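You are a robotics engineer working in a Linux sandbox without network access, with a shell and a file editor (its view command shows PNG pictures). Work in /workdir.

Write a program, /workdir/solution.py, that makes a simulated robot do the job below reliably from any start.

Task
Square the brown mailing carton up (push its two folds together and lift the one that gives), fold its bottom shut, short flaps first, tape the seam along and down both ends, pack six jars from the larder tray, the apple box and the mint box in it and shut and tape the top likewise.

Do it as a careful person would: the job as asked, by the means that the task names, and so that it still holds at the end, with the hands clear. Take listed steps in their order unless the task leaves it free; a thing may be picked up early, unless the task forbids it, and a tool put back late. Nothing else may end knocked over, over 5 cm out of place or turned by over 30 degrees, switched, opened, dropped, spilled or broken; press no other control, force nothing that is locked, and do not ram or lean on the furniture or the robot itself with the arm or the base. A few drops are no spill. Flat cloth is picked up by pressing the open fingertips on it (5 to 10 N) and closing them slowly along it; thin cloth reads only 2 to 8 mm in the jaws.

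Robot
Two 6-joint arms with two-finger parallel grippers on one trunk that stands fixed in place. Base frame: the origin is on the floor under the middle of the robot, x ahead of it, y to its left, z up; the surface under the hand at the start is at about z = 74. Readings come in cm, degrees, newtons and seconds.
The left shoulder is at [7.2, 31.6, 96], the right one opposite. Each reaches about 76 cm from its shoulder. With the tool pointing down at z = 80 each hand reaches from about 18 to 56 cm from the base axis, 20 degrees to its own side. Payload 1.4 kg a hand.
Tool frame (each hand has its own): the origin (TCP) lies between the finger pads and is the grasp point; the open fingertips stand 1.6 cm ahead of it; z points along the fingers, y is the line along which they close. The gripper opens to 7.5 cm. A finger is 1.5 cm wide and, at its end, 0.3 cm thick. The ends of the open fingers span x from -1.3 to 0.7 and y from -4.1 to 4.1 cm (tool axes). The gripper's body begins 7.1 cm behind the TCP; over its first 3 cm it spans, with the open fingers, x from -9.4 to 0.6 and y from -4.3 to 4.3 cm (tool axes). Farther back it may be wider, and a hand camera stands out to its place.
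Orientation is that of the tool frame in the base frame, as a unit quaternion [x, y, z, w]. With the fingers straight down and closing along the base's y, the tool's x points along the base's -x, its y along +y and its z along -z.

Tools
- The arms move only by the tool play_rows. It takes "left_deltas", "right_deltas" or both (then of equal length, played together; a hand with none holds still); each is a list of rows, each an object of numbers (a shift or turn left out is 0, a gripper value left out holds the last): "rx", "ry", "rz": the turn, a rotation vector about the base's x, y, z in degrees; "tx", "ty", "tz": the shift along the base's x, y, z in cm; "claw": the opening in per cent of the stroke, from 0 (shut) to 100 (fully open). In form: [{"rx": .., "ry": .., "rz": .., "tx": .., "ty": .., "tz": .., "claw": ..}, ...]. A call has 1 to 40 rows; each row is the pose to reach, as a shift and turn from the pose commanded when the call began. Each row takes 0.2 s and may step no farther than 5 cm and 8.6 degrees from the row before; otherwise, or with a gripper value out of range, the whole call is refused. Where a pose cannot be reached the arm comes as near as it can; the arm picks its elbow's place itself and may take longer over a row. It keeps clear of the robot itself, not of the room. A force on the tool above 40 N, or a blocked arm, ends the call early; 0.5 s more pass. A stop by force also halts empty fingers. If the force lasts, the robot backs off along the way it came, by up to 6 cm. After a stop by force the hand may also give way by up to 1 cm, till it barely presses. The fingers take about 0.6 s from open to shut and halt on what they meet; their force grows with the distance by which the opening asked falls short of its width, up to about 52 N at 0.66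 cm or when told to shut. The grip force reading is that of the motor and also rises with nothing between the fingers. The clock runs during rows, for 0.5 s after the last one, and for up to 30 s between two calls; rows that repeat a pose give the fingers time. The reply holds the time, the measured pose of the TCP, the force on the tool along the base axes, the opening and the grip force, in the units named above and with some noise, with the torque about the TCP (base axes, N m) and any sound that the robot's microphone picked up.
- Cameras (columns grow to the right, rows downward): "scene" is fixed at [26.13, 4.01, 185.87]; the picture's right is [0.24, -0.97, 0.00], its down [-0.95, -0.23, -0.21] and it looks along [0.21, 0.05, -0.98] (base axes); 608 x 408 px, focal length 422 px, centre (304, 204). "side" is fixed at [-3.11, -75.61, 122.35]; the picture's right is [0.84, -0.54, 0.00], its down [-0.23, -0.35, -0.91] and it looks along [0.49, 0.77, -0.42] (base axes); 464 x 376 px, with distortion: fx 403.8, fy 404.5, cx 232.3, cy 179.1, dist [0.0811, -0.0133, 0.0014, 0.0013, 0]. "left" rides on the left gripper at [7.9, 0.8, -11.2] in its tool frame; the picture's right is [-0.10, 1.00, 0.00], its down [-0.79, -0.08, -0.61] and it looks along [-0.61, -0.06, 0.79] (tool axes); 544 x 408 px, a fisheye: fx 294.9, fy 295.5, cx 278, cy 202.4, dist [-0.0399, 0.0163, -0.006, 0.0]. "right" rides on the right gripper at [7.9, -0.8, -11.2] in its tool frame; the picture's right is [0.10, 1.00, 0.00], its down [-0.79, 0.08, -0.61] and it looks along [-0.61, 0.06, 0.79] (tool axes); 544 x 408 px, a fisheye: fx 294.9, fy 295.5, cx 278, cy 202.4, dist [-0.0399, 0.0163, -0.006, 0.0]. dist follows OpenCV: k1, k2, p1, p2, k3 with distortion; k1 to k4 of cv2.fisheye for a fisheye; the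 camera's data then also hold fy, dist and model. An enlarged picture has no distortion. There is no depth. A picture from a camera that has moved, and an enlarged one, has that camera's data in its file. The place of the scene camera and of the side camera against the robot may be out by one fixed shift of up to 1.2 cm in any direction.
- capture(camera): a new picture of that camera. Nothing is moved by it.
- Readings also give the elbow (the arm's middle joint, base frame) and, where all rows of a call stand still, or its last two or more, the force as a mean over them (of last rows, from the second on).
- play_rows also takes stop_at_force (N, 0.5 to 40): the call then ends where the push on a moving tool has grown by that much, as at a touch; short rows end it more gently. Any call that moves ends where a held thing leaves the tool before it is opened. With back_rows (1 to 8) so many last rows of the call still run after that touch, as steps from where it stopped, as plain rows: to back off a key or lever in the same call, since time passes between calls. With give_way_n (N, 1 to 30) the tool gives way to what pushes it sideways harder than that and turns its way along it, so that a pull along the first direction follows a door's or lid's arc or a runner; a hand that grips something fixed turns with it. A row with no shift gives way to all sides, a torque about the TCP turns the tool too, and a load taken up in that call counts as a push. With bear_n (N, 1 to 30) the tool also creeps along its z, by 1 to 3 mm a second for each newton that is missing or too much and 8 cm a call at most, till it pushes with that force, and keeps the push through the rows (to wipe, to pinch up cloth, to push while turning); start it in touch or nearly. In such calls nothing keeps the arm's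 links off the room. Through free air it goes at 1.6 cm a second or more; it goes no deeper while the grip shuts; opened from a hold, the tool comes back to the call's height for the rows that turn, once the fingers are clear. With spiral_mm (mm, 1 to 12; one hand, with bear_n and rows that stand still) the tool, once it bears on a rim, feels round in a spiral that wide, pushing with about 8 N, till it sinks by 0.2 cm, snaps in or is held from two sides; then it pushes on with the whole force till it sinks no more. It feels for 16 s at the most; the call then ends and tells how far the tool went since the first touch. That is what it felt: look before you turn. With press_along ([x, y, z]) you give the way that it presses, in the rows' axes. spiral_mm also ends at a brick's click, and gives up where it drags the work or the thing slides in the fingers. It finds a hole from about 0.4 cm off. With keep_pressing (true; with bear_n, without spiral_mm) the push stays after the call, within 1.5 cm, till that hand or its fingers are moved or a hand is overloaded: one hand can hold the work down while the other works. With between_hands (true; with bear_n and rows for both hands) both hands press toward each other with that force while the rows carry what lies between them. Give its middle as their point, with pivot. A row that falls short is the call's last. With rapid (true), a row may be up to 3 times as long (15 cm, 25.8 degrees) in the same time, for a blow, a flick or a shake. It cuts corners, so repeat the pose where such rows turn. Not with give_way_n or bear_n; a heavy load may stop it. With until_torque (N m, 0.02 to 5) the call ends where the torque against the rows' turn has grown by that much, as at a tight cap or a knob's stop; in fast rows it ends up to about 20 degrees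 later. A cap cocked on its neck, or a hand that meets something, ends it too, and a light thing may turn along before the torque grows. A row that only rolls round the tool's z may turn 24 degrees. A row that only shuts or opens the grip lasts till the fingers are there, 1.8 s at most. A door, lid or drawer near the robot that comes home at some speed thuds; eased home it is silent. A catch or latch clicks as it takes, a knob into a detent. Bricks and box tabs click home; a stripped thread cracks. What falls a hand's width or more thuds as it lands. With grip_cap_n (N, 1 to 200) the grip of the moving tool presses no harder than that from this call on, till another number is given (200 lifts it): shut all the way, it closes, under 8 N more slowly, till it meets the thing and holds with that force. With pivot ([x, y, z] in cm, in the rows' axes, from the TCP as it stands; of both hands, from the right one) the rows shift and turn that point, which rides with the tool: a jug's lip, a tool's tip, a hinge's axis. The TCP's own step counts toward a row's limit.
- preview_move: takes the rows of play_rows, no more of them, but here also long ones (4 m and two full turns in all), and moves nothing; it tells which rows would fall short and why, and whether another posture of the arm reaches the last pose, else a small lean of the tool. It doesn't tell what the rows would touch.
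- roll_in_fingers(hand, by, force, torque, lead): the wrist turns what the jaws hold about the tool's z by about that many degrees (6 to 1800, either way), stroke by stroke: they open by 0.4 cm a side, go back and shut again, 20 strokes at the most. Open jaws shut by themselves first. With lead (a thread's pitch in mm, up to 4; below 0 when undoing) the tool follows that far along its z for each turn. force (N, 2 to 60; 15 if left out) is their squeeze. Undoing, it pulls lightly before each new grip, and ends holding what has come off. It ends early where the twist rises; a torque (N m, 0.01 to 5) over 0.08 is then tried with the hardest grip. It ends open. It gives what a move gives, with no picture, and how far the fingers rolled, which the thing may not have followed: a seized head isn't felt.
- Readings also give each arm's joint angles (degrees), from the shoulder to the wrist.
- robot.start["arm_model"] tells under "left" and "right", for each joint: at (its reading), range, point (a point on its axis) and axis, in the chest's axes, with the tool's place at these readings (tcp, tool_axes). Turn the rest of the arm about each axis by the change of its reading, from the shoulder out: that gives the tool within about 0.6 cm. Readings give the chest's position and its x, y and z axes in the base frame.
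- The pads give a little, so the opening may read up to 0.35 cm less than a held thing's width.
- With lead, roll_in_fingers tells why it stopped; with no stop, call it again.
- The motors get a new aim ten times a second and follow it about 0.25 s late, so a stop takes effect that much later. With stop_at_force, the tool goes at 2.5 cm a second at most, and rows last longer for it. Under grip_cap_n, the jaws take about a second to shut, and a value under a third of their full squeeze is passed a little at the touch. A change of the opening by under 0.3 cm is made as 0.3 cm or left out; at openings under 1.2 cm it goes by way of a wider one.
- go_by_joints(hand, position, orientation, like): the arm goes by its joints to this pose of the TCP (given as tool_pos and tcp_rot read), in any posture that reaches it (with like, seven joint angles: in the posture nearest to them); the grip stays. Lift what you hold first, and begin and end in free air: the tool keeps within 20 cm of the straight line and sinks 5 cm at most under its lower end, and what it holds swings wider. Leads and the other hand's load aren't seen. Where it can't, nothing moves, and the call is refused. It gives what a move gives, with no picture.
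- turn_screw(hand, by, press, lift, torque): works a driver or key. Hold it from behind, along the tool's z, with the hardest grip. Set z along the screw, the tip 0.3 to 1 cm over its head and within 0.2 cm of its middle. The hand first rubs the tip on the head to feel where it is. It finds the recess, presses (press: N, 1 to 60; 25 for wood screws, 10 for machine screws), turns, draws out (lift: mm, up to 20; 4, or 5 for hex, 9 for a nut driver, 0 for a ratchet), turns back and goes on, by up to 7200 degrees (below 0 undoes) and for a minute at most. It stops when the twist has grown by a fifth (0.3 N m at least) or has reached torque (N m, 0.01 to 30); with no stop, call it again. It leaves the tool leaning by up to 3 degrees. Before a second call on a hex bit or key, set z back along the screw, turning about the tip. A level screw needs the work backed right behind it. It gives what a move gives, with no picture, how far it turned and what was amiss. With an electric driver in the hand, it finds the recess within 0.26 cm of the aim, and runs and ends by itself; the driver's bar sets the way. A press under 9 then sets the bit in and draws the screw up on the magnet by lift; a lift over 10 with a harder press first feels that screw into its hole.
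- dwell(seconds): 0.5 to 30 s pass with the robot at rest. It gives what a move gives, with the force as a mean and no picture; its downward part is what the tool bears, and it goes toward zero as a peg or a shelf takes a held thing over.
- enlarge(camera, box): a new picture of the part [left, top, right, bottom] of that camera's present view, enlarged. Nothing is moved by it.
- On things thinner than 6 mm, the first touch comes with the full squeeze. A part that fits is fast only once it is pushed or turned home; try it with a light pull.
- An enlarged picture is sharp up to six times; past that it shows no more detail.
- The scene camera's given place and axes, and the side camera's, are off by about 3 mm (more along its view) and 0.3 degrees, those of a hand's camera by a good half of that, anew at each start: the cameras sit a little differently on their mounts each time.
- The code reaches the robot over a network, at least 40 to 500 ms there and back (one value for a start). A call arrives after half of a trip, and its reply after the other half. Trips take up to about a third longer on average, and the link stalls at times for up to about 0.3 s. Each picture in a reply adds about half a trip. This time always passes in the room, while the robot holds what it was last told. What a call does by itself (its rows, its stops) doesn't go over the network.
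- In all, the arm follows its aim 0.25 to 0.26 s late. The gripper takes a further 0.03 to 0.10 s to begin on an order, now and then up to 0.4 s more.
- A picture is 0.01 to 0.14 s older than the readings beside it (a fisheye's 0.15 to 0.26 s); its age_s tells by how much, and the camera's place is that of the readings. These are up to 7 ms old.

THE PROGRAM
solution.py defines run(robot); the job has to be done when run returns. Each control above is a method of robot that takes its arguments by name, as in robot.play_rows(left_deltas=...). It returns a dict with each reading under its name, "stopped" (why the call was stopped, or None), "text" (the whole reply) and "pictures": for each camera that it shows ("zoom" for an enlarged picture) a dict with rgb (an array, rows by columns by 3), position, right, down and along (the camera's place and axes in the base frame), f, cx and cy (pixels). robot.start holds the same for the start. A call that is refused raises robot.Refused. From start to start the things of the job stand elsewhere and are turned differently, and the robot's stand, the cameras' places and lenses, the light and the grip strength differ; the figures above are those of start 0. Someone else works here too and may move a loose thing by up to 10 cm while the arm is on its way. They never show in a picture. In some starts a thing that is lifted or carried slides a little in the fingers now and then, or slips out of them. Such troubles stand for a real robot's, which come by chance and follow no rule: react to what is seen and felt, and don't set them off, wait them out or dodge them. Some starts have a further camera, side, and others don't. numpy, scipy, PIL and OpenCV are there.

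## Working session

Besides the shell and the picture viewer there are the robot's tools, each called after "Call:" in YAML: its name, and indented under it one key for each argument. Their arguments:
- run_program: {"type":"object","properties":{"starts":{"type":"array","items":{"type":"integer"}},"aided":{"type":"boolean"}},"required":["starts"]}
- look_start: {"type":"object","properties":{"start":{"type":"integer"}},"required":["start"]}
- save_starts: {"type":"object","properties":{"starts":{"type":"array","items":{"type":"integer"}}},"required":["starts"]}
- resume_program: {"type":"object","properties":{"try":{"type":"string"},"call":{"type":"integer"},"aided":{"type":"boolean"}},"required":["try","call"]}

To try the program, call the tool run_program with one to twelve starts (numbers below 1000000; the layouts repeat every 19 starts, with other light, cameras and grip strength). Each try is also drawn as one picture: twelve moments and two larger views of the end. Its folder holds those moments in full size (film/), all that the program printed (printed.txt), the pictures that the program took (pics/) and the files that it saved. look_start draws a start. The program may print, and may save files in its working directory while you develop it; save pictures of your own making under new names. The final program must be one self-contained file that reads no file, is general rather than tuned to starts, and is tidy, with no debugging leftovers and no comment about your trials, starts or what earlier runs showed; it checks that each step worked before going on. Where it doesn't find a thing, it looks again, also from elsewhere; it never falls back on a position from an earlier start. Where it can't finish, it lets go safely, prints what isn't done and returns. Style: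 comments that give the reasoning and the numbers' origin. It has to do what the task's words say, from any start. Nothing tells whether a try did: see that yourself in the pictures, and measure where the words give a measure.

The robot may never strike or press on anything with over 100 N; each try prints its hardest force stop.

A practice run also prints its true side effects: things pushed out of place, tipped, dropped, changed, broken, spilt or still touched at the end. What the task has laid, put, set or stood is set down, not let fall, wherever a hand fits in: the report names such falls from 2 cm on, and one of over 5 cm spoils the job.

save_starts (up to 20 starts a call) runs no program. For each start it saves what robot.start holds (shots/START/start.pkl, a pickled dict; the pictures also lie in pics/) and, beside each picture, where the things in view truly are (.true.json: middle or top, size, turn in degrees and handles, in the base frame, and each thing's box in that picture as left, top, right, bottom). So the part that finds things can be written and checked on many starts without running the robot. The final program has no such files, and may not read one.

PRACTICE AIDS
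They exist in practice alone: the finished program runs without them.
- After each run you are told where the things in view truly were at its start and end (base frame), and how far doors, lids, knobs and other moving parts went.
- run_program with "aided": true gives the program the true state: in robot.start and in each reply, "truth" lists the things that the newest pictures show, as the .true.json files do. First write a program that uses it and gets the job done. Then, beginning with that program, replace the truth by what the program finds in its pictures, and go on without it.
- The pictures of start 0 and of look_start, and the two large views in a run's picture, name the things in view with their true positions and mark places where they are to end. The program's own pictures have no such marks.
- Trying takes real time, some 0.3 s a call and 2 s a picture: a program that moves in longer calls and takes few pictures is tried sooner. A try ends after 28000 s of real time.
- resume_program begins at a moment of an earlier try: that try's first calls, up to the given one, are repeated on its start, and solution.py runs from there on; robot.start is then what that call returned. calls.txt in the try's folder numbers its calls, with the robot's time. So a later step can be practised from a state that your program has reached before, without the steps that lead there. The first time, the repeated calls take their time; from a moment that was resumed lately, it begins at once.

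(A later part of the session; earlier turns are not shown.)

```bash
cd /workdir && cat src/a_base.py
```

```text
import functools
import itertools
import math
import re

import cv2
import numpy as np
from scipy import ndimage, optimize, spatial
from scipy.spatial.transform import Rotation

TABLE = 74.0
EX, EY, EZ = np.eye(3)
SIDES = ("left", "right")

# The carton, outside: long and short walls, their height, and the flaps (half a short wall).
LONG, WIDE, DEEP, FLAP, CARD = 22.0, 15.0, 9.6, 7.5, 0.35
FLAT_LONG, FLAT_WIDE = LONG + WIDE + 0.1, DEEP + 2 * FLAP + 0.2

STROKE = 7.5                      # the gripper's widest opening
TIP = np.array([-0.3, 0, 1.6])    # middle of the shut fingertips in the tool's frame


class Failed(Exception):
    """A step did not work and cannot be mended."""


# ------------------------------------------------------------------ geometry

def vec(*a):
    return np.array(a, float)


def unit(v):
    v = np.asarray(v, float)
    return v / np.linalg.norm(v)


def rot(axis, deg):
    return Rotation.from_rotvec(unit(axis) * math.radians(deg)).as_matrix()


def rotvec(R):
    """Rotation vector in degrees."""
    return np.degrees(Rotation.from_matrix(R).as_rotvec())


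def from_rotvec(v):
    return Rotation.from_rotvec(np.radians(v)).as_matrix()


def heading(v):
    return math.degrees(math.atan2(v[1], v[0]))


def level(deg):
    return vec(math.cos(math.radians(deg)), math.sin(math.radians(deg)), 0)


def wrap(a, period=360.0):
    return (a + period / 2) % period - period / 2


class Pose:
    """A rigid frame: origin p and axes R (columns)."""

    def __init__(self, p=(0, 0, 0), R=None):
        self.p = np.array(p, float)
        self.R = np.eye(3) if R is None else np.array(R, float)

    def __matmul__(self, other):
        return Pose(self.p + self.R @ other.p, self.R @ other.R)

    def __call__(self, *pts):
        pts = np.array(pts[0] if len(pts) == 1 else pts, float)
        return pts @ self.R.T + self.p

    def inv(self):
        return Pose(-self.R.T @ self.p, self.R.T)

    def shifted(self, v):
        return Pose(self.p + v, self.R)

    def turned(self, axis, deg, about=None):
        about = self.p if about is None else about
        Q = rot(axis, deg)
        return Pose(about + Q @ (self.p - about), Q @ self.R)

    def toward(self, other, t):
        return Pose(self.p + t * (other.p - self.p), from_rotvec(t * rotvec(other.R @ self.R.T)) @ self.R)

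    def gap(self, other):
        """Distance (cm) and angle (degrees) to another pose."""
        return np.linalg.norm(other.p - self.p), np.linalg.norm(rotvec(other.R @ self.R.T))


def tool_axes(z, x):
    """Tool axes with the fingers along z and the camera side as near to x as can be."""
    z = unit(z)
    x = unit(np.asarray(x, float) - z * np.dot(x, z))
    return np.column_stack([x, np.cross(z, x), z])


def down(yaw=0.0, lean=0.0, toward=None):
    """Fingers down, the camera behind them as seen along the heading yaw; lean tips them toward that or another heading."""
    return rot(level(90 + (yaw if toward is None else toward)), -lean) @ rot(EZ, yaw) @ np.diag([-1.0, 1.0, -1.0])


# ---------------------------------------------------------------- kinematics
# Link lengths as robot.start["arm_model"] gives them with the arm turned to its zero posture.
SHOULDER_Z, SHOULDER_OUT, UPPER = 96.0, 2.0, 26.4
FORE, FORE_BEND = math.hypot(24.5, 6.0), math.degrees(math.atan2(6.0, 24.5))
WRIST, WRIST_TO_TCP = 7.4, vec(4.4, 0, 16.63)
LIMITS = np.array([[-148, 173], [-88, 118], [2, 175], [-88, 88], [2, 178], [-118, 118]], float)


def hand_sign(side):
    return 1.0 if side == "left" else -1.0


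def arm_frames(side, q):
    """Shoulder, elbow, wrist-pitch and wrist-centre points and the tool's pose at the joint angles q."""
    s = hand_sign(side)
    R = rot(EZ, -s * q[0])
    shoulder = vec(6, 30 * s, SHOULDER_Z) + R @ vec(SHOULDER_OUT, 0, 0)
    R = R @ rot(EY, q[1])
    elbow = shoulder + R @ vec(0, 0, UPPER)
    R = R @ rot(EY, q[2] - 90)
    pitch = elbow + R @ vec(24.5, 0, 6.0)
    R = R @ rot(EY, q[3])
    centre = pitch + R @ vec(WRIST, 0, 0)
    R = R @ rot(EZ, s * (q[4] - 90)) @ rot(EX, -s * q[5]) @ rot(EY, 90)
    return shoulder, elbow, pitch, centre, Pose(centre + R @ WRIST_TO_TCP, R)


def solve_arm(side, pose):
    """Joint angles for a tool pose and their least room (degrees) to a limit; the room is negative out of reach."""
    s = hand_sign(side)
    w = pose.p - pose.R @ WRIST_TO_TCP - vec(6, 30 * s, SHOULDER_Z)
    yaw = heading(w)
    R = rot(EZ, -yaw) @ pose.R
    z = R[:, 2]
    tilt = math.degrees(math.atan2(-z[2], z[0]))
    if tilt < -120:
        tilt += 360
    swing = math.degrees(math.asin(np.clip(z[1], -1, 1)))
    x = (rot(EY, tilt) @ rot(EZ, swing)).T @ R[:, 0]
    roll = math.degrees(math.atan2(x[1], -x[2]))
    r = math.hypot(w[0], w[1]) - SHOULDER_OUT - WRIST * math.cos(math.radians(tilt))
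    h = w[2] + WRIST * math.sin(math.radians(tilt))
    d = math.hypot(r, h)
    short = max(d - (UPPER + FORE), 0.0)
    d = min(max(d, 2.0), UPPER + FORE - 1e-6)
    inner = math.degrees(math.acos((UPPER ** 2 + FORE ** 2 - d * d) / (2 * UPPER * FORE)))
    lift = math.degrees(math.atan2(r, h) - math.acos((UPPER ** 2 + d * d - FORE ** 2) / (2 * UPPER * d)))
    bend = 180 - inner + FORE_BEND
    q = vec(-s * yaw, lift, bend, tilt - lift - bend + 90, 90 + s * swing, -s * roll)
    # A nearly straight elbow is a limit too: 12 degrees from straight is counted as none to spare.
    room = min(np.min(q - LIMITS[:, 0]), np.min(LIMITS[:, 1] - q), 168 - inner - 10 * short)
    return q, room


def glide(side, a, b):
    """Poses along the straight line between two postures; unlike a straight line of the tool it meets no joint limit."""
    qa, qb = solve_arm(side, a)[0], solve_arm(side, b)[0]
    distance, angle = a.gap(b)
    n = math.ceil(max(np.abs(qb - qa).max() / 7.5, distance / 3.8, angle / 7.5, 0.1))
    return [arm_frames(side, qa + k / n * (qb - qa))[-1] for k in range(1, n)] + [b]


def eased(side, pose, about=None, room=6):
    """The pose, with the fingers tipped away from the shoulder as far as it takes to reach it."""
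    across = level(90 + heading(pose.p - vec(6, 30 * hand_sign(side), 0)))
    poses = [pose.turned(across, -lean, about) for lean in range(0, 61, 4)]
    return max(poses, key=lambda p: min(solve_arm(side, p)[1], room))


# -------------------------------------------------------------------- shapes

def chain(a, b, radius):
    """Balls (rows of x, y, z, radius) along a line."""
    n = 2 + int(np.linalg.norm(np.subtract(b, a)) / max(radius, 1.0))
    return np.column_stack([np.linspace(a, b, n), np.full(n, radius)])


@functools.lru_cache(64)
def hand_shape(gap):
    """The gripper as balls in the tool's frame, as measured in side views; gap is its opening."""
    parts = [chain((-4.4, 0, -10), (-4.4, 0, -15), 2.9), chain((-4.4, 0, -17), (-4.4, 0, -17), 4.2),
             chain((-1.6, 0, -13.1), (7, 0, -13.1), 0.9), chain((8.5, -1, -12.6), (8.5, 1, -12.6), 1.6)]
    for s in (-1, 1):
        for z, back, thick in ((1.5, -0.5, 0.2), (0.7, -1.3, 0.35), (-0.3, -2.2, 0.5), (-1.5, -3.4, 0.8),
                               (-2.8, -4.9, 1.25), (-4.0, -6.4, 1.7)):
            y, r = s * (gap + thick) / 2, thick / 2
            parts.append(chain((0.6 - r, y, z), (back + r, y, z), r))
        parts.append(chain((-8.5, s * (gap / 2 + 1.15), -5.9), (-0.6, s * (gap / 2 + 1.15), -5.9), 1.15))
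        parts += [chain((-8.5, s * y, -8.0), (-0.3, s * y, -8.0), 0.9) for y in (1.1, 3.4)]
    return np.vstack(parts)


def placed(pose, balls):
    return np.column_stack([pose(balls[:, :3]), balls[:, 3]])


class Block:
    """A box-shaped obstacle."""

    def __init__(self, pose, size):
        self.pose, self.half = pose, np.array(size, float) / 2

    def distance(self, balls):
        d = np.abs(self.pose.inv()(balls[:, :3])) - self.half
        return np.min(np.linalg.norm(np.maximum(d, 0), axis=1) + np.minimum(d.max(1), 0) - balls[:, 3])


class Balls:
    """An obstacle made of balls."""

    def __init__(self, balls):
        self.balls = balls

    def distance(self, balls):
        return np.min(spatial.distance.cdist(self.balls[:, :3], balls[:, :3]) - self.balls[:, 3:] - balls[:, 3])


# ------------------------------------------------------------------- cameras

class View:
    """One picture with the data of its camera."""

    def __init__(self, pic):
        self.rgb = np.asarray(pic["rgb"])
        self.pose = Pose(pic["position"], Rotation.from_matrix(
            np.column_stack([pic["right"], pic["down"], pic["along"]])).as_matrix())
        self.f = vec(pic["f"], pic.get("fy", pic["f"]))
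        self.c = vec(pic["cx"], pic["cy"])
        self.model = pic.get("model")
        self.dist = np.array(pic.get("dist", np.zeros(5)), float)

    def _bend(self, n):
        r2 = np.sum(n * n, -1, keepdims=True)
        k = self.dist
        if self.model == "fisheye":
            r = np.sqrt(r2) + 1e-9
            t = np.arctan(r)
            return n / r * t * (1 + t * t * (k[0] + t * t * (k[1] + t * t * (k[2] + t * t * k[3]))))
        if self.model:
            x, y = n[..., :1], n[..., 1:]
            skew = np.concatenate([2 * k[2] * x * y + k[3] * (r2 + 2 * x * x),
                                   k[2] * (r2 + 2 * y * y) + 2 * k[3] * x * y], -1)
            return n * (1 + r2 * (k[0] + r2 * (k[1] + r2 * k[4]))) + skew
        return n

    def pixel(self, pts):
        """Pixel (column, row; whole numbers at pixel middles) of base-frame points."""
        c = (np.asarray(pts, float) - self.pose.p) @ self.pose.R
        return self._bend(c[..., :2] / np.maximum(c[..., 2:], 1e-3)) * self.f + self.c - 0.5

    def ray(self, px):
        want = (np.asarray(px, float) + 0.5 - self.c) / self.f
        n = want
        if self.model == "fisheye":
            k, d = self.dist, np.linalg.norm(want, axis=-1, keepdims=True) + 1e-9
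            t = d
            for _ in range(8):
                t = d / (1 + t * t * (k[0] + t * t * (k[1] + t * t * (k[2] + t * t * k[3]))))
            n = want / d * np.tan(np.minimum(t, 1.55))
        elif self.model:
            for _ in range(8):
                n = n + want - self._bend(n)
        return np.concatenate([n, np.ones_like(n[..., :1])], -1) @ self.pose.R.T

    def at_height(self, px, z):
        d = self.ray(px)
        return self.pose.p + d * ((z - self.pose.p[2]) / d[..., 2])[..., None]
```

```bash
cd /workdir && cat src/b_robot.py
```

```text
# -------------------------------------------------------------------- motion

class ArmModel:
    """Where a tool truly is at given joint readings.

    Its 14 numbers: six joint offsets, the shift and the tilt of the arm's foot, and the shift of the camera on its mount.
    """
    USUAL = np.r_[0, 0.4, np.zeros(8), -0.9, np.zeros(3)]
    SPREAD = np.r_[0.4, 0.4, 0.5, 2.5, 2.0, 2.5, 1.5, 1.5, 0.4, 0.3, 0.3, 0.18, 0.18, 0.18]
    SOFT = vec(0.19, 0.19, 0.22, 5.4, 5.6, 6.0)         # degrees that a motor lags its aim for each N m
    GIVE = vec(0.04, 0.025, 0.07, 0.34, 0.51, 0.5)      # degrees that a joint yields behind its motor for each N m
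    WEIGHTS = (11.8, 9.8, 6.9, 8.8)                     # N: upper arm, forearm, wrist, hand

    def __init__(self, side, numbers=None):
        self.side = side
        self.numbers = self.USUAL.copy() if numbers is None else numbers
        foot, tilt = vec(6, 30 * hand_sign(side), 92), from_rotvec([*self.numbers[9:11], 0])
        self.foot = Pose(foot - tilt @ foot + self.numbers[6:9], tilt)
        self.mount = Pose(self.numbers[11:14])

    def torques(self, q, forces=()):
        """Joint torques (N m) of the arm's own weight, and of outside forces given as (point on the tool, force)."""
        shoulder, elbow, pitch, centre, tool = arm_frames(self.side, q)
        s = hand_sign(self.side)
        across = level(90 - s * q[0])
        origins = np.array([vec(6, 30 * s, 0), shoulder, elbow, pitch, centre, centre])
        axes = np.array([-s * EZ, across, across, across, s * np.cross(unit(centre - pitch), across), -s * tool.R[:, 2]])

        def of(point, force):
            return np.sum(np.cross(point - origins, force) * axes, 1) / 100

        middles = [(shoulder + elbow) / 2, (elbow + pitch) / 2, (pitch + centre) / 2, centre + 7 * tool.R[:, 2]]
        own = sum(of(p, -w * EZ) * (np.arange(6) <= k + 1) for k, (p, w) in enumerate(zip(middles, self.WEIGHTS)))
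        return own, sum((of(tool(p), f) for p, f in forces), np.zeros(6))

    def true_pose(self, q, read, lag=0.0):
        """The motors' lag behind their aim tells the outside torques, and so how far the joints yield to them."""
        bent = q + self.numbers[:6] + self.GIVE * (self.torques(q)[0] - lag / self.SOFT)
        return self.foot @ arm_frames(self.side, bent)[-1] @ arm_frames(self.side, q)[-1].inv() @ read

    def joints_for(self, pose, forces=()):
        """The motors' aim that brings the tool to a true pose against outside forces."""
        q = solve_arm(self.side, self.foot.inv() @ pose)[0]
        own, outside = self.torques(q, forces)
        return q - self.numbers[:6] - self.GIVE * (own + outside) - self.SOFT * outside


class Arm:
    """One arm: aim and at are true poses, told and read are the same in the motors' terms.

    It bears a load (point on the tool, weight) and pushes with a force at its contact point.
    """

    def __init__(self, side, reply):
        self.side, self.model, self.told = side, ArmModel(side), None
        self.contact, self.push, self.adrift = TIP, np.zeros(3), False
        self.carry()
        self.take(reply)
        self.aim, self.claw = self.at, 100.0

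    def carry(self, balls=np.zeros((0, 4)), point=np.zeros(3), weight=0.0):
        self.held, self.load = balls, (point, weight)

    def shape(self, pose=None, claw=None):
        """The arm, the hand and what it holds as balls."""
        pose = pose or self.aim
        gap = self.gap if len(self.held) else STROKE * (self.claw if claw is None else claw) / 100
        shoulder, elbow, pitch, centre, _ = arm_frames(self.side, solve_arm(self.side, pose)[0])
        return np.vstack([placed(pose, hand_shape(round(gap, 1))), placed(pose, self.held),
                          chain(shoulder, elbow, 3.6), chain(elbow, pitch, 3.4), chain(pitch, centre, 3.6)])

    def take(self, reply):
        s = self.side
        self.q = np.delete(np.array(reply[s + "_joint angles"], float), 2)
        self.read = Pose(reply[s + "_tool_pos"], Rotation.from_quat(reply[s + "_tcp_rot"]).as_matrix())
        self.told = self.told or self.read
        self.lag = solve_arm(s, self.told)[0] - solve_arm(s, self.read)[0]
        self.at = self.model.true_pose(self.q, self.read, self.lag)
        self.force = np.array(reply[s + "_ft_force"], float)
        self.gap = float(reply[s + "_finger_gap"])
        self.grip = float(reply[s + "_finger_force"])

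    def catch_up(self):
        """A stop leaves the motors' aim unknown by some millimetres; in free air they lag it only by the load."""
        self.lag = -self.model.SOFT * self.model.torques(self.q, [(self.load[0], -self.load[1] * EZ)])[1]
        self.told = arm_frames(self.side, solve_arm(self.side, self.read)[0] + self.lag)[-1]
        self.at, self.adrift = self.model.true_pose(self.q, self.read, self.lag), False

    def refit(self, model):
        """Takes up a new model; the arm stays where it is."""
        self.model = model
        self.aim = self.at = model.true_pose(self.q, self.read, self.lag)

    def joints_for(self, pose, push):
        return self.model.joints_for(pose, [(self.load[0], -self.load[1] * EZ), (self.contact, -push)])

    def command(self, pose, push):
        return arm_frames(self.side, np.clip(self.joints_for(pose, push), LIMITS[:, 0] + 0.5, LIMITS[:, 1] - 0.5))[-1]

    def room(self, pose, push=np.zeros(3)):
        """Degrees to the nearest joint limit at this true pose."""
        q = self.joints_for(pose, push)
        return min(solve_arm(self.side, self.model.foot.inv() @ pose)[1], np.min(q - LIMITS[:, 0]), np.min(LIMITS[:, 1] - q))


class Rig:
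    """The robot, driven by true poses in the scene camera's frame."""

    def __init__(self, robot):
        self.robot = robot
        self.arms = {s: Arm(s, robot.start) for s in SIDES}
        self.left, self.right = self.arms["left"], self.arms["right"]
        self.obstacles = {"bench": Block(Pose((50, 0, TABLE - 20)), (200, 300, 40)),
                          "stand": Block(Pose((0, 0, 80)), (32, 86, 8))}
        self.scene_drop, self.wood, self.heard = 0.0, {}, ""
        self.scene = View(robot.start["pictures"]["scene"])

    def call(self, name, **args):
        reply = getattr(self.robot, name)(**args)
        if "left_tool_pos" in reply:
            for arm in self.arms.values():
                if reply["stopped"]:
                    arm.told, arm.adrift = None, True
                arm.take(reply)
        self.heard += " ".join(re.findall(r"heard:(.*)", reply.get("text", "")))
        return reply

    def play(self, tracks, slides=False, **options):
        """Plays equally long lists of (pose, claw, push), one a hand; tells why it stopped early, if it did.

        A flap that slides between the fingers is reported as a lost thing; with slides, the rows then go on.
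        """
        sides = list(tracks)
        todo = list(zip(*tracks.values()))
        while todo:
            # Any stop takes the push off both hands, so the idle one is told its place again.
            for side, arm in self.arms.items():
                if side not in sides and arm.push.any() and arm.told is arm.read:
                    sides, todo = sides + [side], [e + ((arm.aim, arm.claw, arm.push),) for e in todo]
            last, rows = [self.arms[s].told for s in sides], []
            for i, entries in enumerate(todo):
                told = [self.arms[s].command(pose, push) for s, (pose, _, push) in zip(sides, entries)]
                # Pushes and loads lengthen the motors' steps: split those that pass a row's limits.
                n = math.ceil(max(max(d / 4.9, a / 8.5, 0.01) for d, a in (p.gap(t) for p, t in zip(last, told))))
                if rows and len(rows) + n > 40:
                    break
                rows += [([p.toward(t, (k + 1) / n) for p, t in zip(last, told)], i) for k in range(n)]
                last = told
            args, done = dict(options), rows[-1][1]
            for k, side in enumerate(sides):
                arm = self.arms[side]
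                deltas = [np.r_[t[k].p - arm.told.p, rotvec(t[k].R @ arm.told.R.T), todo[i][k][1]] for t, i in rows]
                args[side + "_deltas"] = [dict(zip(("tx", "ty", "tz", "rx", "ry", "rz", "claw"), map(float, d))) for d in deltas]
                arm.told, (arm.aim, arm.claw, arm.push) = last[k], todo[done][k]
            stopped = self.call("play_rows", **args)["stopped"]
            if stopped and slides and "left the tool" in stopped:
                row = re.search(r"row (\d+)", stopped)
                done = rows[min(int(row.group(1)), len(rows)) - 1][1] if row else 0
                todo = todo[done + 1:] or (todo[-1:] if len(todo) > 1 else [])
            elif stopped:
                for side in tracks:
                    self.arms[side].aim, self.arms[side].push = self.arms[side].at, np.zeros(3)
                return stopped
            else:
                todo = todo[done + 1:]
        return None

    def move(self, left=None, right=None, claw=None, push=None, step=3.0, turn=7.0, rows=1, hold=0, **options):
        """Straight moves through a pose or a list of poses; two hands pass their n-th poses together.

        claw and push are one value or one for each side; a push grows over the first leg.
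        """
        goals = {s: g if isinstance(g, list) else [g] for s, g in zip(SIDES, (left, right)) if g is not None}
        legs = max(len(g) for g in goals.values())
        claws, pushes = ({s: v.get(s) if isinstance(v, dict) else v for s in goals} for v in (claw, push))
        tracks = {s: [] for s in goals}
        last = {s: self.arms[s].aim for s in goals}
        for k in range(legs):
            nxt = {s: g[min(k, len(g) - 1)] for s, g in goals.items()}
            gaps = [last[s].gap(nxt[s]) for s in goals]
            n = max(rows, math.ceil(max(max(d / step, a / turn) for d, a in gaps)))
            for s in goals:
                arm = self.arms[s]
                c = arm.claw if claws[s] is None else claws[s]
                f = arm.push if pushes[s] is None else pushes[s] * np.ones(3)
                tracks[s] += [(last[s].toward(nxt[s], t), c, f + (arm.push - f) * (1 - t) * (k == 0))
                              for t in np.arange(1, n + 1) / n]
            last = nxt
        for track in tracks.values():
            track += track[-1:] * hold
        return self.play(tracks, **options)

    def clearance(self, side, pose, claw=None, ignore=()):
        """How far an arm at this pose would be from the nearest thing, the other arm included."""
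        balls = self.arms[side].shape(pose, claw)
        other = Balls(self.arms["right" if side == "left" else "left"].shape())
        return min(o.distance(balls) for name, o in [*self.obstacles.items(), ("arm", other)] if name not in ignore)

    def travel(self, side, goal, claw=None, margin=2.5):
        """Brings a hand to a pose through free air, rising or drawing back at either end as far as is needed."""
        arm = self.arms[side]
        start, claw = arm.aim, arm.claw if claw is None else claw
        wide = max(claw, arm.claw)
        ends = [(p, self.clearance(side, p, wide)) for p in (start, goal)]

        def ways_out(p):
            raised = [eased(side, p.shifted(h * EZ)) for h in (4, 9, 15, 22)]
            return [p] + [r for r in raised + [p.shifted(-d * p.R[:, 2]) for d in (5, 10)] if solve_arm(side, r)[1] > 2]

        @functools.lru_cache(None)
        def spare(a, b):
            # Near its ends a path cannot keep more distance than the ends themselves do.
            return min(self.clearance(side, p, wide) + 0.2 - min(margin, *(c + 0.2 * p.gap(e)[0] for e, c in ends))
                       for p in glide(side, a, b))

        high = eased(side, Pose((30, 38 * hand_sign(side), 104), down(0, 20)))
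        routes = [[start, *[p for p in vias if p not in (None, start, goal)], goal]
                  for vias in itertools.product(ways_out(start), (None, high), ways_out(goal))]
        routes.sort(key=lambda r: sum(a.gap(b)[0] for a, b in zip(r, r[1:])))
        route = next((r for r in routes if all(spare(a, b) >= 0 for a, b in zip(r, r[1:]))), None)
        if route is None:
            route = max(routes, key=lambda r: min(spare(a, b) for a, b in zip(r, r[1:])))
            if min(spare(a, b) for a, b in zip(route, route[1:])) < 0.5 - margin:
                raise Failed("the %s arm has no free way" % side)
        path = [p for a, b in zip(route, route[1:]) for p in glide(side, a, b)]
        stopped = self.play({side: [(p, claw, np.zeros(3)) for p in path + path[-1:]]})
        if arm.adrift and not stopped:
            arm.catch_up()
        return stopped

    def feel(self, poses, way=-EZ, most=1.5):
        """Feels for a surface that the hands should meet at these poses; tells how much sooner each one met it."""
        found = {}
        for depth in np.arange(0.2, most, 0.3):
            self.move(**{s: p.shifted(depth * way) for s, p in poses.items() if s not in found}, step=0.5)
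            for side, pose in poses.items():
                arm = self.arms[side]
                if side not in found and -arm.force @ way > 6:    # friction alone reads up to 4 N
                    found[side] = (pose(arm.contact) - arm.at(arm.contact)) @ way
            if len(found) == len(poses):
                break
        return found

    def _placed(self, camera, picture):
        view = View(picture)
        view.wood = self.wood.get(camera)
        if camera in SIDES:
            arm = self.arms[camera]
            view.pose = arm.at @ arm.model.mount @ arm.read.inv() @ view.pose
        elif camera == "scene":
            view.pose = view.pose.shifted(-self.scene_drop * EZ)
        return view

    def look(self, camera="scene"):
        return self._placed(camera, self.call("capture", camera=camera)["pictures"][camera])

    def zoom(self, camera, box):
        reply = self.call("enlarge", camera=camera, box=[int(round(b)) for b in box])
        return self._placed(camera, reply["pictures"]["zoom"])

    def close_up(self, point, half):
        """An enlarged scene picture that shows at least half cm round the point."""
        size = vec(*self.scene.rgb.shape[1::-1])
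        reach = half * self.scene.f[0] / ((point - self.scene.pose.p) @ self.scene.pose.R[:, 2])
        reach = size * min(reach / size[1], 0.5)
        middle = np.clip(self.scene.pixel(point), reach, size - reach)
        return self.zoom("scene", [*(middle - reach), *(middle + reach)])
```

```bash
cd /workdir && cat src/e_world.py
```

```text
# ------------------------------------------------------- things and their holds

def tip_at(point, R, tip=TIP):
    """The tool pose with these axes that puts a point of the fingers at a place."""
    return Pose(point - R @ tip, R)


def claw_for(gap):
    return 100 * min(gap, STROKE) / STROKE


class Thing:
    """A loose thing: where it is, its shape as balls, its weight (N) and where that acts, and its width in the jaws."""

    def __init__(self, name, pose, balls, weight, middle, width):
        self.name, self.pose, self.balls, self.weight, self.middle, self.width = name, pose, balls, weight, middle, width

    def distance(self, balls):
        return Balls(placed(self.pose, self.balls)).distance(balls)


def ring(middle, radius, n, size):
    return np.array([[*(middle + radius * level(360 * k / n)), size] for k in range(n)])


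JAR_BALLS = np.vstack([ring(vec(0, 0, z), JAR_RADIUS - 0.8, 8, 0.8) for z in (-0.8, -5.8)] + [chain((0, 0, -2.5), (0, 0, -4.1), JAR_RADIUS)])
BOX_BALLS = np.column_stack([brick(BOX * (-0.5, -0.5, -1) + 0.7, BOX * (0.5, 0.5, 0) - 0.7), np.full(27, 0.85)])
GUN_BALLS = np.vstack([ring(HUB + z * EZ, 4.0, 14, 1.35) for z in (-1.5, 1.3)] + [
    chain((-12, 0, 0), (0, 0, 0), 1.3), chain(ROLLER - 1.7 * EZ, ROLLER + 1.7 * EZ, ROLLER_RADIUS),
    chain((15.5, 0, -2), (15.5, 0, 2), 0.9), chain((16, -3, -2.2), (1, -2, -2.2), 0.7),
    chain((15.5, 0, -2.2), (9, 2, -2.2), 0.7), chain((-0.6, 0, -2.2), (-0.6, 3.4, -2.2), 0.7)])

# The carton's frame lies under its middle, z toward the flaps that are worked on, x toward the left arm.
# The flaps are named by the way they face; FIRST and SECOND are the long ones in the order of folding.
NEAR, FAR, FIRST, SECOND = range(4)
FACING = (EX, -EX, -EY, EY)
HALF_LONG, HALF_WIDE, HINGE_TO_EDGE = (LONG + CARD) / 2, (WIDE + CARD) / 2, 7.6
# Height of the long flaps' hinges with the carton on its open flaps, and on its shut bottom; the short ones' lie 0.4 lower.
ON_FLAPS, ON_BOTTOM, FLOOR = 17.2, 10.3, 1.0


def flap_frame(flap, height, angle):
    """At the middle of a flap's hinge: x out of its outer face, z toward its free edge. Upright is 0 degrees, shut 90."""
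    out, short = FACING[flap], flap in (NEAR, FAR)
    along = np.cross(EZ, out)
    hinge = out * (HALF_LONG if short else HALF_WIDE) + (height - 0.4 * short) * EZ
    return Pose(hinge, np.column_stack([out, along, EZ])).turned(along, -angle)


def on_flap(flap, height, angle, radius, shift=0.0):
    return flap_frame(flap, height, angle)(CARD / 2, 0, radius) + shift


class Carton:
    """The squared carton."""

    def __init__(self, pose, height, angles=(0, 0, 0, 0)):
        self.pose, self.height, self.angles = pose, height, list(angles)

    def flaps(self):
        """Each flap's frame and half width."""
        return [(flap_frame(k, self.height, a), 7.2 if k in (NEAR, FAR) else LONG / 2) for k, a in enumerate(self.angles)]

    def distance(self, balls):
        body = Block(self.pose @ Pose((0, 0, self.height / 2)), (LONG + 2 * CARD, WIDE + 2 * CARD, self.height))
        flaps = [Block(self.pose @ frame @ Pose((0, 0, HINGE_TO_EDGE / 2)), (CARD, 2 * half, HINGE_TO_EDGE)) for frame, half in self.flaps()]
        return min(b.distance(balls) for b in [body] + flaps)


def flat_block(flat):
    return Block(flat @ Pose((0, 0, 0.55)), (FLAT_WIDE, FLAT_LONG, 1.1))


# Squaring, in the flat carton's frame. The lower long wall stays on the bench; the short wall to its right swings up.
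LEFT_STOP, RIGHT_LIFT = vec(-0.3, -0.3, 1.6), vec(-0.3, -STROKE / 2, 1.6)
SWING_Y = FLAT_LONG / 2 - LONG


def left_stop(apart=0.0, rise=0.0):
    """The shut left fingers stand on the bench at the left fold, leaning out so that the wall can rise past them."""
    return tip_at(vec(-2, FLAT_LONG / 2 + apart, 0.33 + rise), rot(EX, -30) @ down(), LEFT_STOP)


def right_lift(angle, apart=0.0, rise=0.0):
    """The outer right finger's inner face on the right fold, with the short wall raised to this angle."""
    fold = vec(-2, SWING_Y, 0.23 + rise) + rot(EX, -angle) @ vec(0, -WIDE, 0) - apart * EY
    return tip_at(fold, rot(EX, 14 + angle / 6) @ down(), RIGHT_LIFT)


def right_straddle(angle, lean=12, drop=1.45):
    """The right hand astride the upper right corner: one finger beside the short wall, the other on top of the carton."""
    a = math.radians(angle)
    corner = vec(-2, SWING_Y - WIDE * math.cos(a), 0.7 + WIDE * math.sin(a))
    point = corner + vec(0, drop / math.tan(a) - CARD / math.sin(a), -drop)
    return tip_at(point, rot(EY, -22) @ rot(EX, lean) @ down(), RIGHT_LIFT)


def lying_pose(flat):
    """The squared carton as it lies where the flat one was, its bottom flaps toward the robot."""
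    return flat @ Pose((FLAT_WIDE / 2, SWING_Y + LONG / 2, WIDE / 2 + CARD), np.column_stack([EY, -EZ, -EX]))


def flap_hold(slant, bend):
    """The left hand on the upper long flap. It comes in at a slant and bends the flap out, as a level wrist is out of reach."""
    hold = Pose((0.5, -HALF_WIDE, ON_FLAPS + 5.9), tool_axes(rot(EY, slant) @ -EZ, EX))
    return hold.turned(EX, bend, vec(0, -HALF_WIDE, ON_FLAPS))


def raising(lying, standing, slant):
    """The left hand's way from the lying carton to the standing one, which keeps 2 cm above the bench."""
    middle, hull = vec(0, 0, FLAT_WIDE / 2), brick((-11, -7.85, 0), (11, 7.85, FLAT_WIDE))
    turn, path = heading(standing.R[:, 0]) - heading(lying.R[:, 0]), []
    for t in np.linspace(0, 1, 13):
        R = rot(EZ, t * turn) @ lying.R @ rot(EX, 90 * t)
        pose = tip_at((1 - t) * lying(middle) + t * standing(middle), R, middle)
        path.append(pose.shifted((TABLE + 2 * min(1, 8 * t) - pose(hull)[:, 2].min()) * EZ) @ flap_hold(slant, 18 - 8 * t))
    return path


# Folding, in the carton's frame. The empty carton weighs 1 N and a flap resists with 3 to 4 N, so every
# push on a flap has to point mostly downward, or the carton slides or tips.
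TIP_EDGE = vec(0.3, 0, 1.6)
FORK_X = {FIRST: 8.2, SECOND: 6.5}


def short_fold(flap, height, angle):
    """The nearly level backs of the shut right fingers on a short flap's edge; late in the fold, their tips on its face."""
    R = rot(EX, -14 if flap == FAR else -8) @ down(heading(-FACING[flap]), -30)
    up_the_back = np.interp(angle, [0, 45, 65, 75], [3, 2.4, 2, 0])
    point = on_flap(flap, height, angle, np.interp(angle, [65, 75], [HINGE_TO_EDGE, 5.6]), -0.5 * EY)
    return tip_at(point, R, vec(-0.5, 0, 1.6) + up_the_back * vec(-0.69, 0, -0.72))


def bar(height, rise):
    """The right hand laid on its back: fingertips and heel, 11 cm apart, hold both short flaps down."""
    return tip_at(vec(5.8, 2.8, height - 0.22 + rise), rot(EX, -2 * max(rise - 2, 0)) @ down(180, -35), vec(-0.5, 0, 1.6))


def fork(flap, height, angle, wider=0.0):
    """The left hand astride a long flap, and its opening. The outer pad bears on the edge, where it does not slip,
    and the inner fingertip keeps it there; then the hand stands up and opens, so that both tips end on the lid."""
    out = FACING[flap]
    axis = np.cross(out, EZ)
    if flap == FIRST:
        gap = np.interp(angle, [0, 10, 20, 30, 40, 52, 62, 72, 82, 90], [3.1, 2.25, 1.65, 1.2, 0.8, 0.8, 1.7, 2.6, 3.1, 3.3])
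    else:
        gap = np.interp(angle, [0, 20, 40, 52, 62, 72, 90], [3.6, 2.6, 2.0, 2.0, 3.4, 4.8, 4.8])
    roll = np.interp(angle, [0, 52, 62, 72, 82, 90], [50, 50, 44, 22, 8, 0])
    R = rot(axis, roll) @ down(180, 58)
    depth = np.interp(angle, [0, 40, 60, 80], [1.8, 1.6, 1.6, 1.9])
    point = on_flap(flap, height, angle, HINGE_TO_EDGE, FORK_X[flap] * EX) - depth * rot(axis, max(angle, roll)) @ EZ
    return tip_at(point, R, vec(0.5, np.sign(out @ R[:, 1]) * (gap + wider) / 2, 1.6)), gap + wider


def pin(height):
    """The shut right fingers on the first long flap."""
    return tip_at(on_flap(FIRST, height, 90, 5.8, -2 * EX), down(-90, 18), TIP_EDGE)


def corner_hold(height):
    """The left fingers on the lid's near corner, leaning away from the gun."""
    return tip_at(vec(9, -5.8, height + 0.25), rot(level(230), -50) @ down(185), TIP_EDGE)


# The gun can be reached where it lies only with the camera toward the handle's end, and can tape only with it over the roll.
CARRY_GRIPS = [Pose((-3.4, 0, -0.7), down(0, lean)) for lean in (25, 12, 38)]
TAPE_GRIP = Pose((-1.6, 0, -0.7), down(180))


def gun_at(height, x, z, pitch, y=0.0):
    """The gun in the carton's frame, by its roller's place over the lid; at no pitch it hangs straight down."""
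    R = rot(EY, pitch) @ np.column_stack([-EZ, -EX, EY])
    return tip_at(vec(x, y, height + 0.25 + z), R, ROLLER)


def pinch(side, point, facing, roll=0.0):
    """A shut hand's tips on an end wall. The right hand comes from the side, since it cannot reach round the far end."""
    R = down(facing + 180, 65) @ rot(EZ, 85 - roll) if side == "left" else down(facing - 43, 65) @ rot(EZ, 35)
    return tip_at(point, R, vec(0, 0, 1.6))


# Places in the carton (x, y, the hand's heading, its lean toward the camera): six jars, then the boxes. They come from a
# search that keeps the hand off the flaps and leaves 0.8 cm between each new thing and those packed before it.
SLOTS = ((8.0, 4.5, 225, 11), (3.3, -4.7, 122, 9), (8.2, -1.6, 184, 5), (2.8, 1.9, 235, -12), (-1.9, -2.1, 117, -15),
         (-2.6, 4.7, 247, -1), (-7.9, -2.9, 360, 12), (-7.6, 2.8, 308, 5))


def top_grip(yaw, lean):
    """The pads on the upper 1.8 cm of a jar or box."""
    return tip_at(vec(0, 0, -0.7), down(yaw, -lean), vec(-0.3, 0, 0.5))


def slot_pose(slot, tall):
    return Pose((*slot[:2], FLOOR + tall), rot(EZ, slot[2]))
```

```bash
cd /workdir && ls src exp && cat build.sh && cat src/dev.py && cat dry.py && cat off.py && cat last.sh
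```

```text
exp:
e1.py
e10.py
e11.py
e12.py
e13.py
e14.py
e15.py
e16.py
e17.py
e18.py
e19.py
e2.py
e20.py
e21.py
e22.py
e23.py
e24.py
e25.py
e26.py
e27.py
e28.py
e29.py
e3.py
e30.py
e30_.py
e31.py
e32.py
e33.py
e34.py
e35.py
e4.py
e41.py
e41_.py
e42.py
e42_.py
e42d_.py
e44.py
e5.py
e50.py
e50_.py
e51.py
e51_.py
e52.py
e52_.py
e53.py
e53_.py
e54.py
e6.py
e7.py
e8.py
e9.py
flaps.py
flaps49.py
flip.py
old_e_job.py
tape.py

src:
a_base.py
b_robot.py
c_see.py
c_things.py
d_calib.py
dev.py
e_world.py
f_job.py
#!/bin/bash
# build.sh exp/file.py : dev build
cd /workdir; cat src/[a-z]_*.py src/dev.py $1 > solution.py; python3 -m py_compile solution.py


# ---- dev helpers
FLUSH=1
import pickle, os, time, sys, io
np.set_printoptions(precision=2, suppress=True, linewidth=200)
NCALL = [0]; LAST = {}
_call = Rig.call
def _counted(self, name, **a):
    r = _call(self, name, **a)
    NCALL[0] += 1
    if r.get('stopped'): print('  [%d] %s STOPPED: %s' % (NCALL[0], name, r['stopped'][:90]))
    if name == 'play_rows':
        for l in r['text'].split('\n'):
            if l.split(':')[0].split('_')[0] not in ('left','right','time','chest position','chest axes') and l.strip() and 'joints allow' not in l and not l.startswith('stop'): print('  [%d] |' % NCALL[0], l[:300])
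    if 'truth' in r:
        Rig.truth = r['truth']
        for x in Rig.truth: LAST[x['name']] = x
    if 'time' in r: Rig.time = r['time']
    with open('states.pkl', 'ab') as f: pickle.dump((NCALL[0], _plain(self.arms), Rig.truth), f)
    return r
Rig.call = _counted
Rig.truth = []; Rig.time = 0
_play = Rig.play
def _checked(self, tracks, **o):
    for s, tr in tracks.items():
        rooms = [self.arms[s].room(p, f) for p, c, f in tr]
        if min(rooms) < 0.5:
            k = int(np.argmin(rooms)); print('  [%d] LIMIT %s room %.1f at row %d/%d' % (NCALL[0] + 1, s, rooms[k], k, len(tr)), tr[k][0].p, self.arms[s].joints_for(tr[k][0], tr[k][2]).round(0))
    return _play(self, tracks, **o)
Rig.play = _checked
def show(rig, tag, sides=SIDES):
    for s in sides:
        a = rig.arms[s]
        print('[%d] %s %s aim' % (NCALL[0], tag, s[0]), a.aim.p.round(1), 'err', a.at.p - a.aim.p, rotvec(a.at.R @ a.aim.R.T).round(1), 'F', a.force.round(0), 'gap', a.gap, 'q', a.q.round(0).astype(int))
def truth(name, t=None):
    return [x for x in (t or Rig.truth) if x['name'] == name]
def tshow(tag=''):
    o = []
    for x in Rig.truth:
        n = x['name'].replace('brown mailing carton', 'C')
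        if 'now' in x: o.append('%s=%.0f' % (n[2:].replace(' flap','').replace(' bottom','B').replace(' top','T').replace(' wall','W'), x['now']))
        elif n in ('C', 'red tape gun'): o.append('%s %s yaw %.0f tilt %s' % (n, x['centre'], x['yaw'], x.get('tilt')))
    print('[%d] T %s:' % (NCALL[0], tag), '; '.join(sorted(o)))
def save(name, v):
    cv2.imwrite(name + '.png', cv2.cvtColor(v.rgb if isinstance(v, View) else v, cv2.COLOR_RGB2BGR))
NSNAP = [0]
def snap(rig, p, half=22, cams=('scene', 'side'), tag=''):
    for cam in cams:
        if cam in SIDES: z = rig.look(cam)
        elif cam == 'scene': z = rig.close_up(np.array(p, float), half)
        else:
            v = getattr(rig, 'sideview', None)
            if v is None: continue
            c = v.pixel(p); h = half * v.f[0] / np.linalg.norm(v.pose.p - p)
            H, W = v.rgb.shape[:2]
            hw, hh = min(h * W / H, W / 2), min(h, H / 2)
            c = np.clip(c, [hw, hh], [W - hw, H - hh])
            z = rig.zoom(cam, [c[0] - hw, c[1] - hh, c[0] + hw, c[1] + hh])
        save('s%02d_%s_%s' % (NSNAP[0], tag, cam), z); NSNAP[0] += 1
    tshow(tag)
def _plain(o):
    if isinstance(o, (Pose, View, Arm, ArmModel, Rig, Job)) or type(o).__module__ == Pose.__module__ and hasattr(o, '__dict__') and not isinstance(o, type):
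        return ('__obj__', type(o).__name__, {k: _plain(v) for k, v in o.__dict__.items() if k not in ('robot', 'left', 'right') or not isinstance(o, Rig)})
    if isinstance(o, dict): return {k: _plain(v) for k, v in o.items()}
    if isinstance(o, list): return [_plain(v) for v in o]
    if isinstance(o, tuple): return tuple(_plain(v) for v in o)
    return o
def _live(o):
    if isinstance(o, tuple) and len(o) == 3 and isinstance(o[0], str) and o[0] == '__obj__':
        c = globals()[o[1]]; x = c.__new__(c); x.__dict__.update({k: _live(v) for k, v in o[2].items()}); return x
    if isinstance(o, dict): return {k: _live(v) for k, v in o.items()}
    if isinstance(o, list): return [_live(v) for v in o]
    if isinstance(o, tuple): return tuple(_live(v) for v in o)
    return o
def checkpoint(job, name):
    job.rig.call('dwell', seconds=0.5)
    job.truth_ = Rig.truth
    pickle.dump((NCALL[0], _plain(job)), open('ck_%s.pkl' % name, 'wb'))
    print('CHECKPOINT', name, 'call', NCALL[0], 'time', Rig.time)
def begin(robot, run=None, name=None, at=None):
    if run is None:
        job = Job(robot)
        if 'side' in robot.start['pictures']: job.rig.sideview = View(robot.start['pictures']['side'])
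        return job
    NCALL[0], o = pickle.load(open('/workdir/runs/%s/ck_%s.pkl' % (run, name), 'rb'))
    job = _live(o); rig = job.rig
    rig.robot = robot; rig.left, rig.right = rig.arms['left'], rig.arms['right']
    for a in rig.arms.values():
        a.__dict__.setdefault('adrift',True); a.__dict__.setdefault('held',np.zeros((0,4)))
        if not hasattr(a,'push'): a.load, a.contact, a.push, a.lag = (np.zeros(3), 0.0), TIP, np.zeros(3), np.zeros(6)
    if not hasattr(rig,'obstacles'): rig.obstacles={"bench": Block(Pose((50, 0, TABLE - 20)), (200, 300, 40)),"stand": Block(Pose((0, 0, 80)), (32, 86, 8))}
    Rig.truth = getattr(job, 'truth_', None) or robot.start.get('truth', [])
    if at:
        with open('/workdir/runs/%s/states.pkl' % at[0], 'rb') as f:
            while NCALL[0] != at[1] or f.tell() == 0: NCALL[0], arms, Rig.truth = pickle.load(f)
        rig.arms = _live(arms); rig.left, rig.right = rig.arms['left'], rig.arms['right']
    for x in Rig.truth: LAST[x['name']] = x
    return job
def jacobian(side, q):
    T0 = arm_frames(side, q)[-1]; J = np.zeros((6, 6))
    for k in range(6):
        d = np.zeros(6); d[k] = 0.01; T = arm_frames(side, q + d)[-1]
        J[:, k] = np.r_[(T.p - T0.p) / 100, np.radians(rotvec(T.R @ T0.R.T))] / math.radians(0.01)
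    return J

def tframe():
    t = truth('brown mailing carton inside')[0]
    return place(t['top'][0], t['top'][1], t['yaw'] + 90) @ Pose((4.2, -7.5, 0))
def theta():
    w = [x['now'] if 'back' not in x['name'] else 180 - x['now'] for x in Rig.truth if 'wall' in x['name']]
    return round(w[0], 1) if w else None
def tbox():
    """true frame of the carton: origin at the middle of the front wall's inner face; x to the top flaps, y to the left fold"""
    t = truth('brown mailing carton')[0]
    return place(t['centre'][0], t['centre'][1], t['yaw'] + 90)
def tgun():
    t = LAST.get('red tape gun') or dict(centre=[53.1,-31.4,76.9], yaw=15.0)
    return place(t['centre'][0], t['centre'][1], t['yaw'], t['centre'][2]) @ Pose((-2.33, -1.62, 0))
def wrench(arm):
    """outside force and torque (about TCP, base axes) from the motors' lag"""
    return np.linalg.solve(jacobian(arm.side, arm.q).T, -arm.lag / ArmModel.SOFT)
def tall(*words):
    for x in Rig.truth:
        if any(w in x['name'] for w in words): print('   ', {k: v for k, v in x.items() if k != 'box'})
def tstand():
    """true frame of the standing carton: on the table, x = long axis toward near-left"""
    t = truth('brown mailing carton')[0]; h = 135 + wrap(t['yaw'] - 135, 180)
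    return place(*t['centre'][:2], h) @ Pose((0, -7.68 if t['centre'][2] > 83 else 7.68, 0))
def flaps(which='bottom'):
    return ' '.join('%s=%.0f' % (x['name'].split()[3][0].upper(), x['now']) for x in sorted(Rig.truth, key=lambda x: x['name']) if which + ' flap' in x['name'])
def arm_balls(side, pose, gap):
    sh, el, pi, ce, _ = arm_frames(side, solve_arm(side, pose)[0])
    return np.vstack([placed(pose, hand_shape(gap)), chain(sh, el, 3.6), chain(el, pi, 3.4), chain(pi, ce, 3.6)])
def apart(a, b):
    return np.min(np.linalg.norm(a[:, None, :3] - b[None, :, :3], axis=-1) - a[:, None, 3] - b[None, :, 3])
def flap_block(S, out, half, z, a):
    side = np.cross(EZ, out); F = Pose(half * out + z * EZ, np.column_stack([out, side, EZ])).turned(side, -a)
    return Block(S @ F @ Pose((0.17, 0, 3.75)), (0.35, 14.4 if half > 10 else 22, 7.5))
_play2 = Rig.play
def _apart(self, tracks, **o):
    n = len(next(iter(tracks.values()))); worst = (99, 0)
    for k in range(n):
        e = {s: tracks[s][k][:2] if s in tracks else (a.aim, a.claw) for s, a in self.arms.items()}
        worst = min(worst, (apart(*[arm_balls(s, p, c * .075) for s, (p, c) in e.items()]), k))
    if worst[0] < 0.3: print('  [%d] LIMIT arms apart %.1f at row %d/%d' % (NCALL[0] + 1, *worst, n))
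    return _play2(self, tracks, **o)
if os.environ.get('DRY'): Rig.play = _apart
"""dry run of solution.py on a kinematic mock (resume experiments only): crashes and LIMIT warnings."""
import runpy, pickle, os, sys, json, numpy as np, re, glob
from scipy.spatial.transform import Rotation
os.environ['DRY']='1'; os.makedirs('/tmp/dry', exist_ok=True)
G = runpy.run_path('/workdir/solution.py'); G = G['run'].__globals__
S = pickle.load(open('/workdir/shots/2/start.pkl', 'rb'))
T = json.load(open('/workdir/shots/2/pics/000_scene.true.json'))['things']
GUN = dict(name='red tape gun', centre=[53.1,-31.4,76.9], yaw=15.0, tilt=0)
class Mock:
    class Refused(Exception): pass
    start = dict(S, truth=T)
    def __init__(s): s.t = 0; s.told = None
    def reply(s):
        r = dict(stopped=None, text='', time=s.t, truth=(G['Rig'].truth or T) + ([] if G['truth']('red tape gun') else [GUN]), pictures={})
        for k, a in s.rig.arms.items():
            p = s.told[k]; q = G['solve_arm'](k, p)[0]
            r.update({k+'_joint angles': np.insert(q, 2, 0), k+'_tool_pos': p.p, k+'_tcp_rot': Rotation.from_matrix(p.R).as_quat(), k+'_ft_force': [0,0,7], k+'_moment': [0,0,0], k+'_finger_gap': s.claw[k]*.075, k+'_finger_force': 0})
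        return r
    def play_rows(s, **a):
        for k in ('left', 'right'):
            rows = a.get(k+'_deltas')
            if not rows: continue
            p0 = last = s.told[k]; assert len(rows) <= 40
            for r in rows:
                p = G['Pose'](p0.p + [r['tx'], r['ty'], r['tz']], G['from_rotvec']([r['rx'], r['ry'], r['rz']]) @ p0.R)
                d, an = last.gap(p); assert d <= 5 and an <= 8.6, (d, an); last = p
            s.told[k] = last; s.claw[k] = r['claw']; n = len(rows)
        s.t += 0.2*n + 0.7
        return s.reply()
    def dwell(s, seconds): s.t += seconds; return s.reply()
    def capture(s, camera): return dict(pictures={camera: S['pictures'][camera]}, stopped=None)
    def enlarge(s, camera, box): return dict(pictures={'zoom': S['pictures'][camera]}, stopped=None)
m = Mock(); b = G['begin']
def begin(*a, **k):
    j = b(*a, **k); m.rig = j.rig; m.told = {k: x.told for k, x in j.rig.arms.items()}; m.claw = {k: x.claw for k, x in j.rig.arms.items()}
    return j
G['begin'] = begin
os.chdir('/tmp/dry')
import io, contextlib
buf = io.StringIO()
try:
    with contextlib.redirect_stdout(buf): G['run'](m)
finally:
    L = [l for l in buf.getvalue().split('\n') if 'LIMIT' in l or len(sys.argv) > 1]
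    print('\n'.join(L[:25 if len(sys.argv) == 1 else 200])); print('dry time %.0f' % m.t)
import glob,pickle
for f in sorted(glob.glob('/workdir/src/[a-z]_*.py'))+['/workdir/src/dev.py']: exec(open(f).read())
np.set_printoptions(precision=2, suppress=True, linewidth=200)
def mkview(d):
    v=View.__new__(View); v.__dict__.update(d); v.pose=Pose(*d['pose']); return v
def save(name, v):
    cv2.imwrite(name, cv2.cvtColor(v.rgb if isinstance(v, View) else v, cv2.COLOR_RGB2BGR))
def loadpic(path):
    import json
    d=json.load(open(path+'.json')); d['rgb']=cv2.cvtColor(cv2.imread(path+'.png'),cv2.COLOR_BGR2RGB); return View(d)
def ortho(v,z,x0,x1,y0,y1,res):
    X,Y=np.meshgrid(np.arange(x1,x0,-res),np.arange(y1,y0,-res),indexing='ij')
    P=np.stack([X,Y,np.full_like(X,z)],-1)
    px=v.pixel(P).astype(np.float32)
    ok=(((P-v.pose.p)@v.pose.R)[...,2]>1)&(px[...,0]>=0)&(px[...,1]>=0)&(px[...,0]<v.rgb.shape[1]-1)&(px[...,1]<v.rgb.shape[0]-1)
    return cv2.remap(v.rgb,px[...,0],px[...,1],cv2.INTER_LINEAR)*ok[...,None].astype(np.uint8),ok
def mkbench(d):
    b=BenchMap.__new__(BenchMap); b.__dict__.update(d); b.pose=Pose(*d['pose']); b.points=grid(Pose((0,0,TABLE)),b.XS,b.YS,b.RES); return b
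def benches():
    import json
    for f in sorted(glob.glob('/workdir/runs/005*/data.pkl'))+sorted(glob.glob('/workdir/runs/004*/data.pkl')):
        s=int(f.split('start')[1].split('/')[0]); D=pickle.load(open(f,'rb'))
        b=mkbench(D['map']) if 'map' in D else BenchMap([mkview(t) for t in D['tiles']])
        yield s,b,json.load(open(f'/workdir/shots/{s%19}/pics/000_scene.true.json'))['things']
#!/bin/bash
# last.sh [cols] [width] [glob]: montage of the snaps of the newest run
d=$(ls -d /workdir/runs/* | sort | tail -1); python3 /workdir/mont.py /workdir/v.png ${1:-3} ${2:-464} $d/${3:-s[0-9]*}.png; echo $d
```

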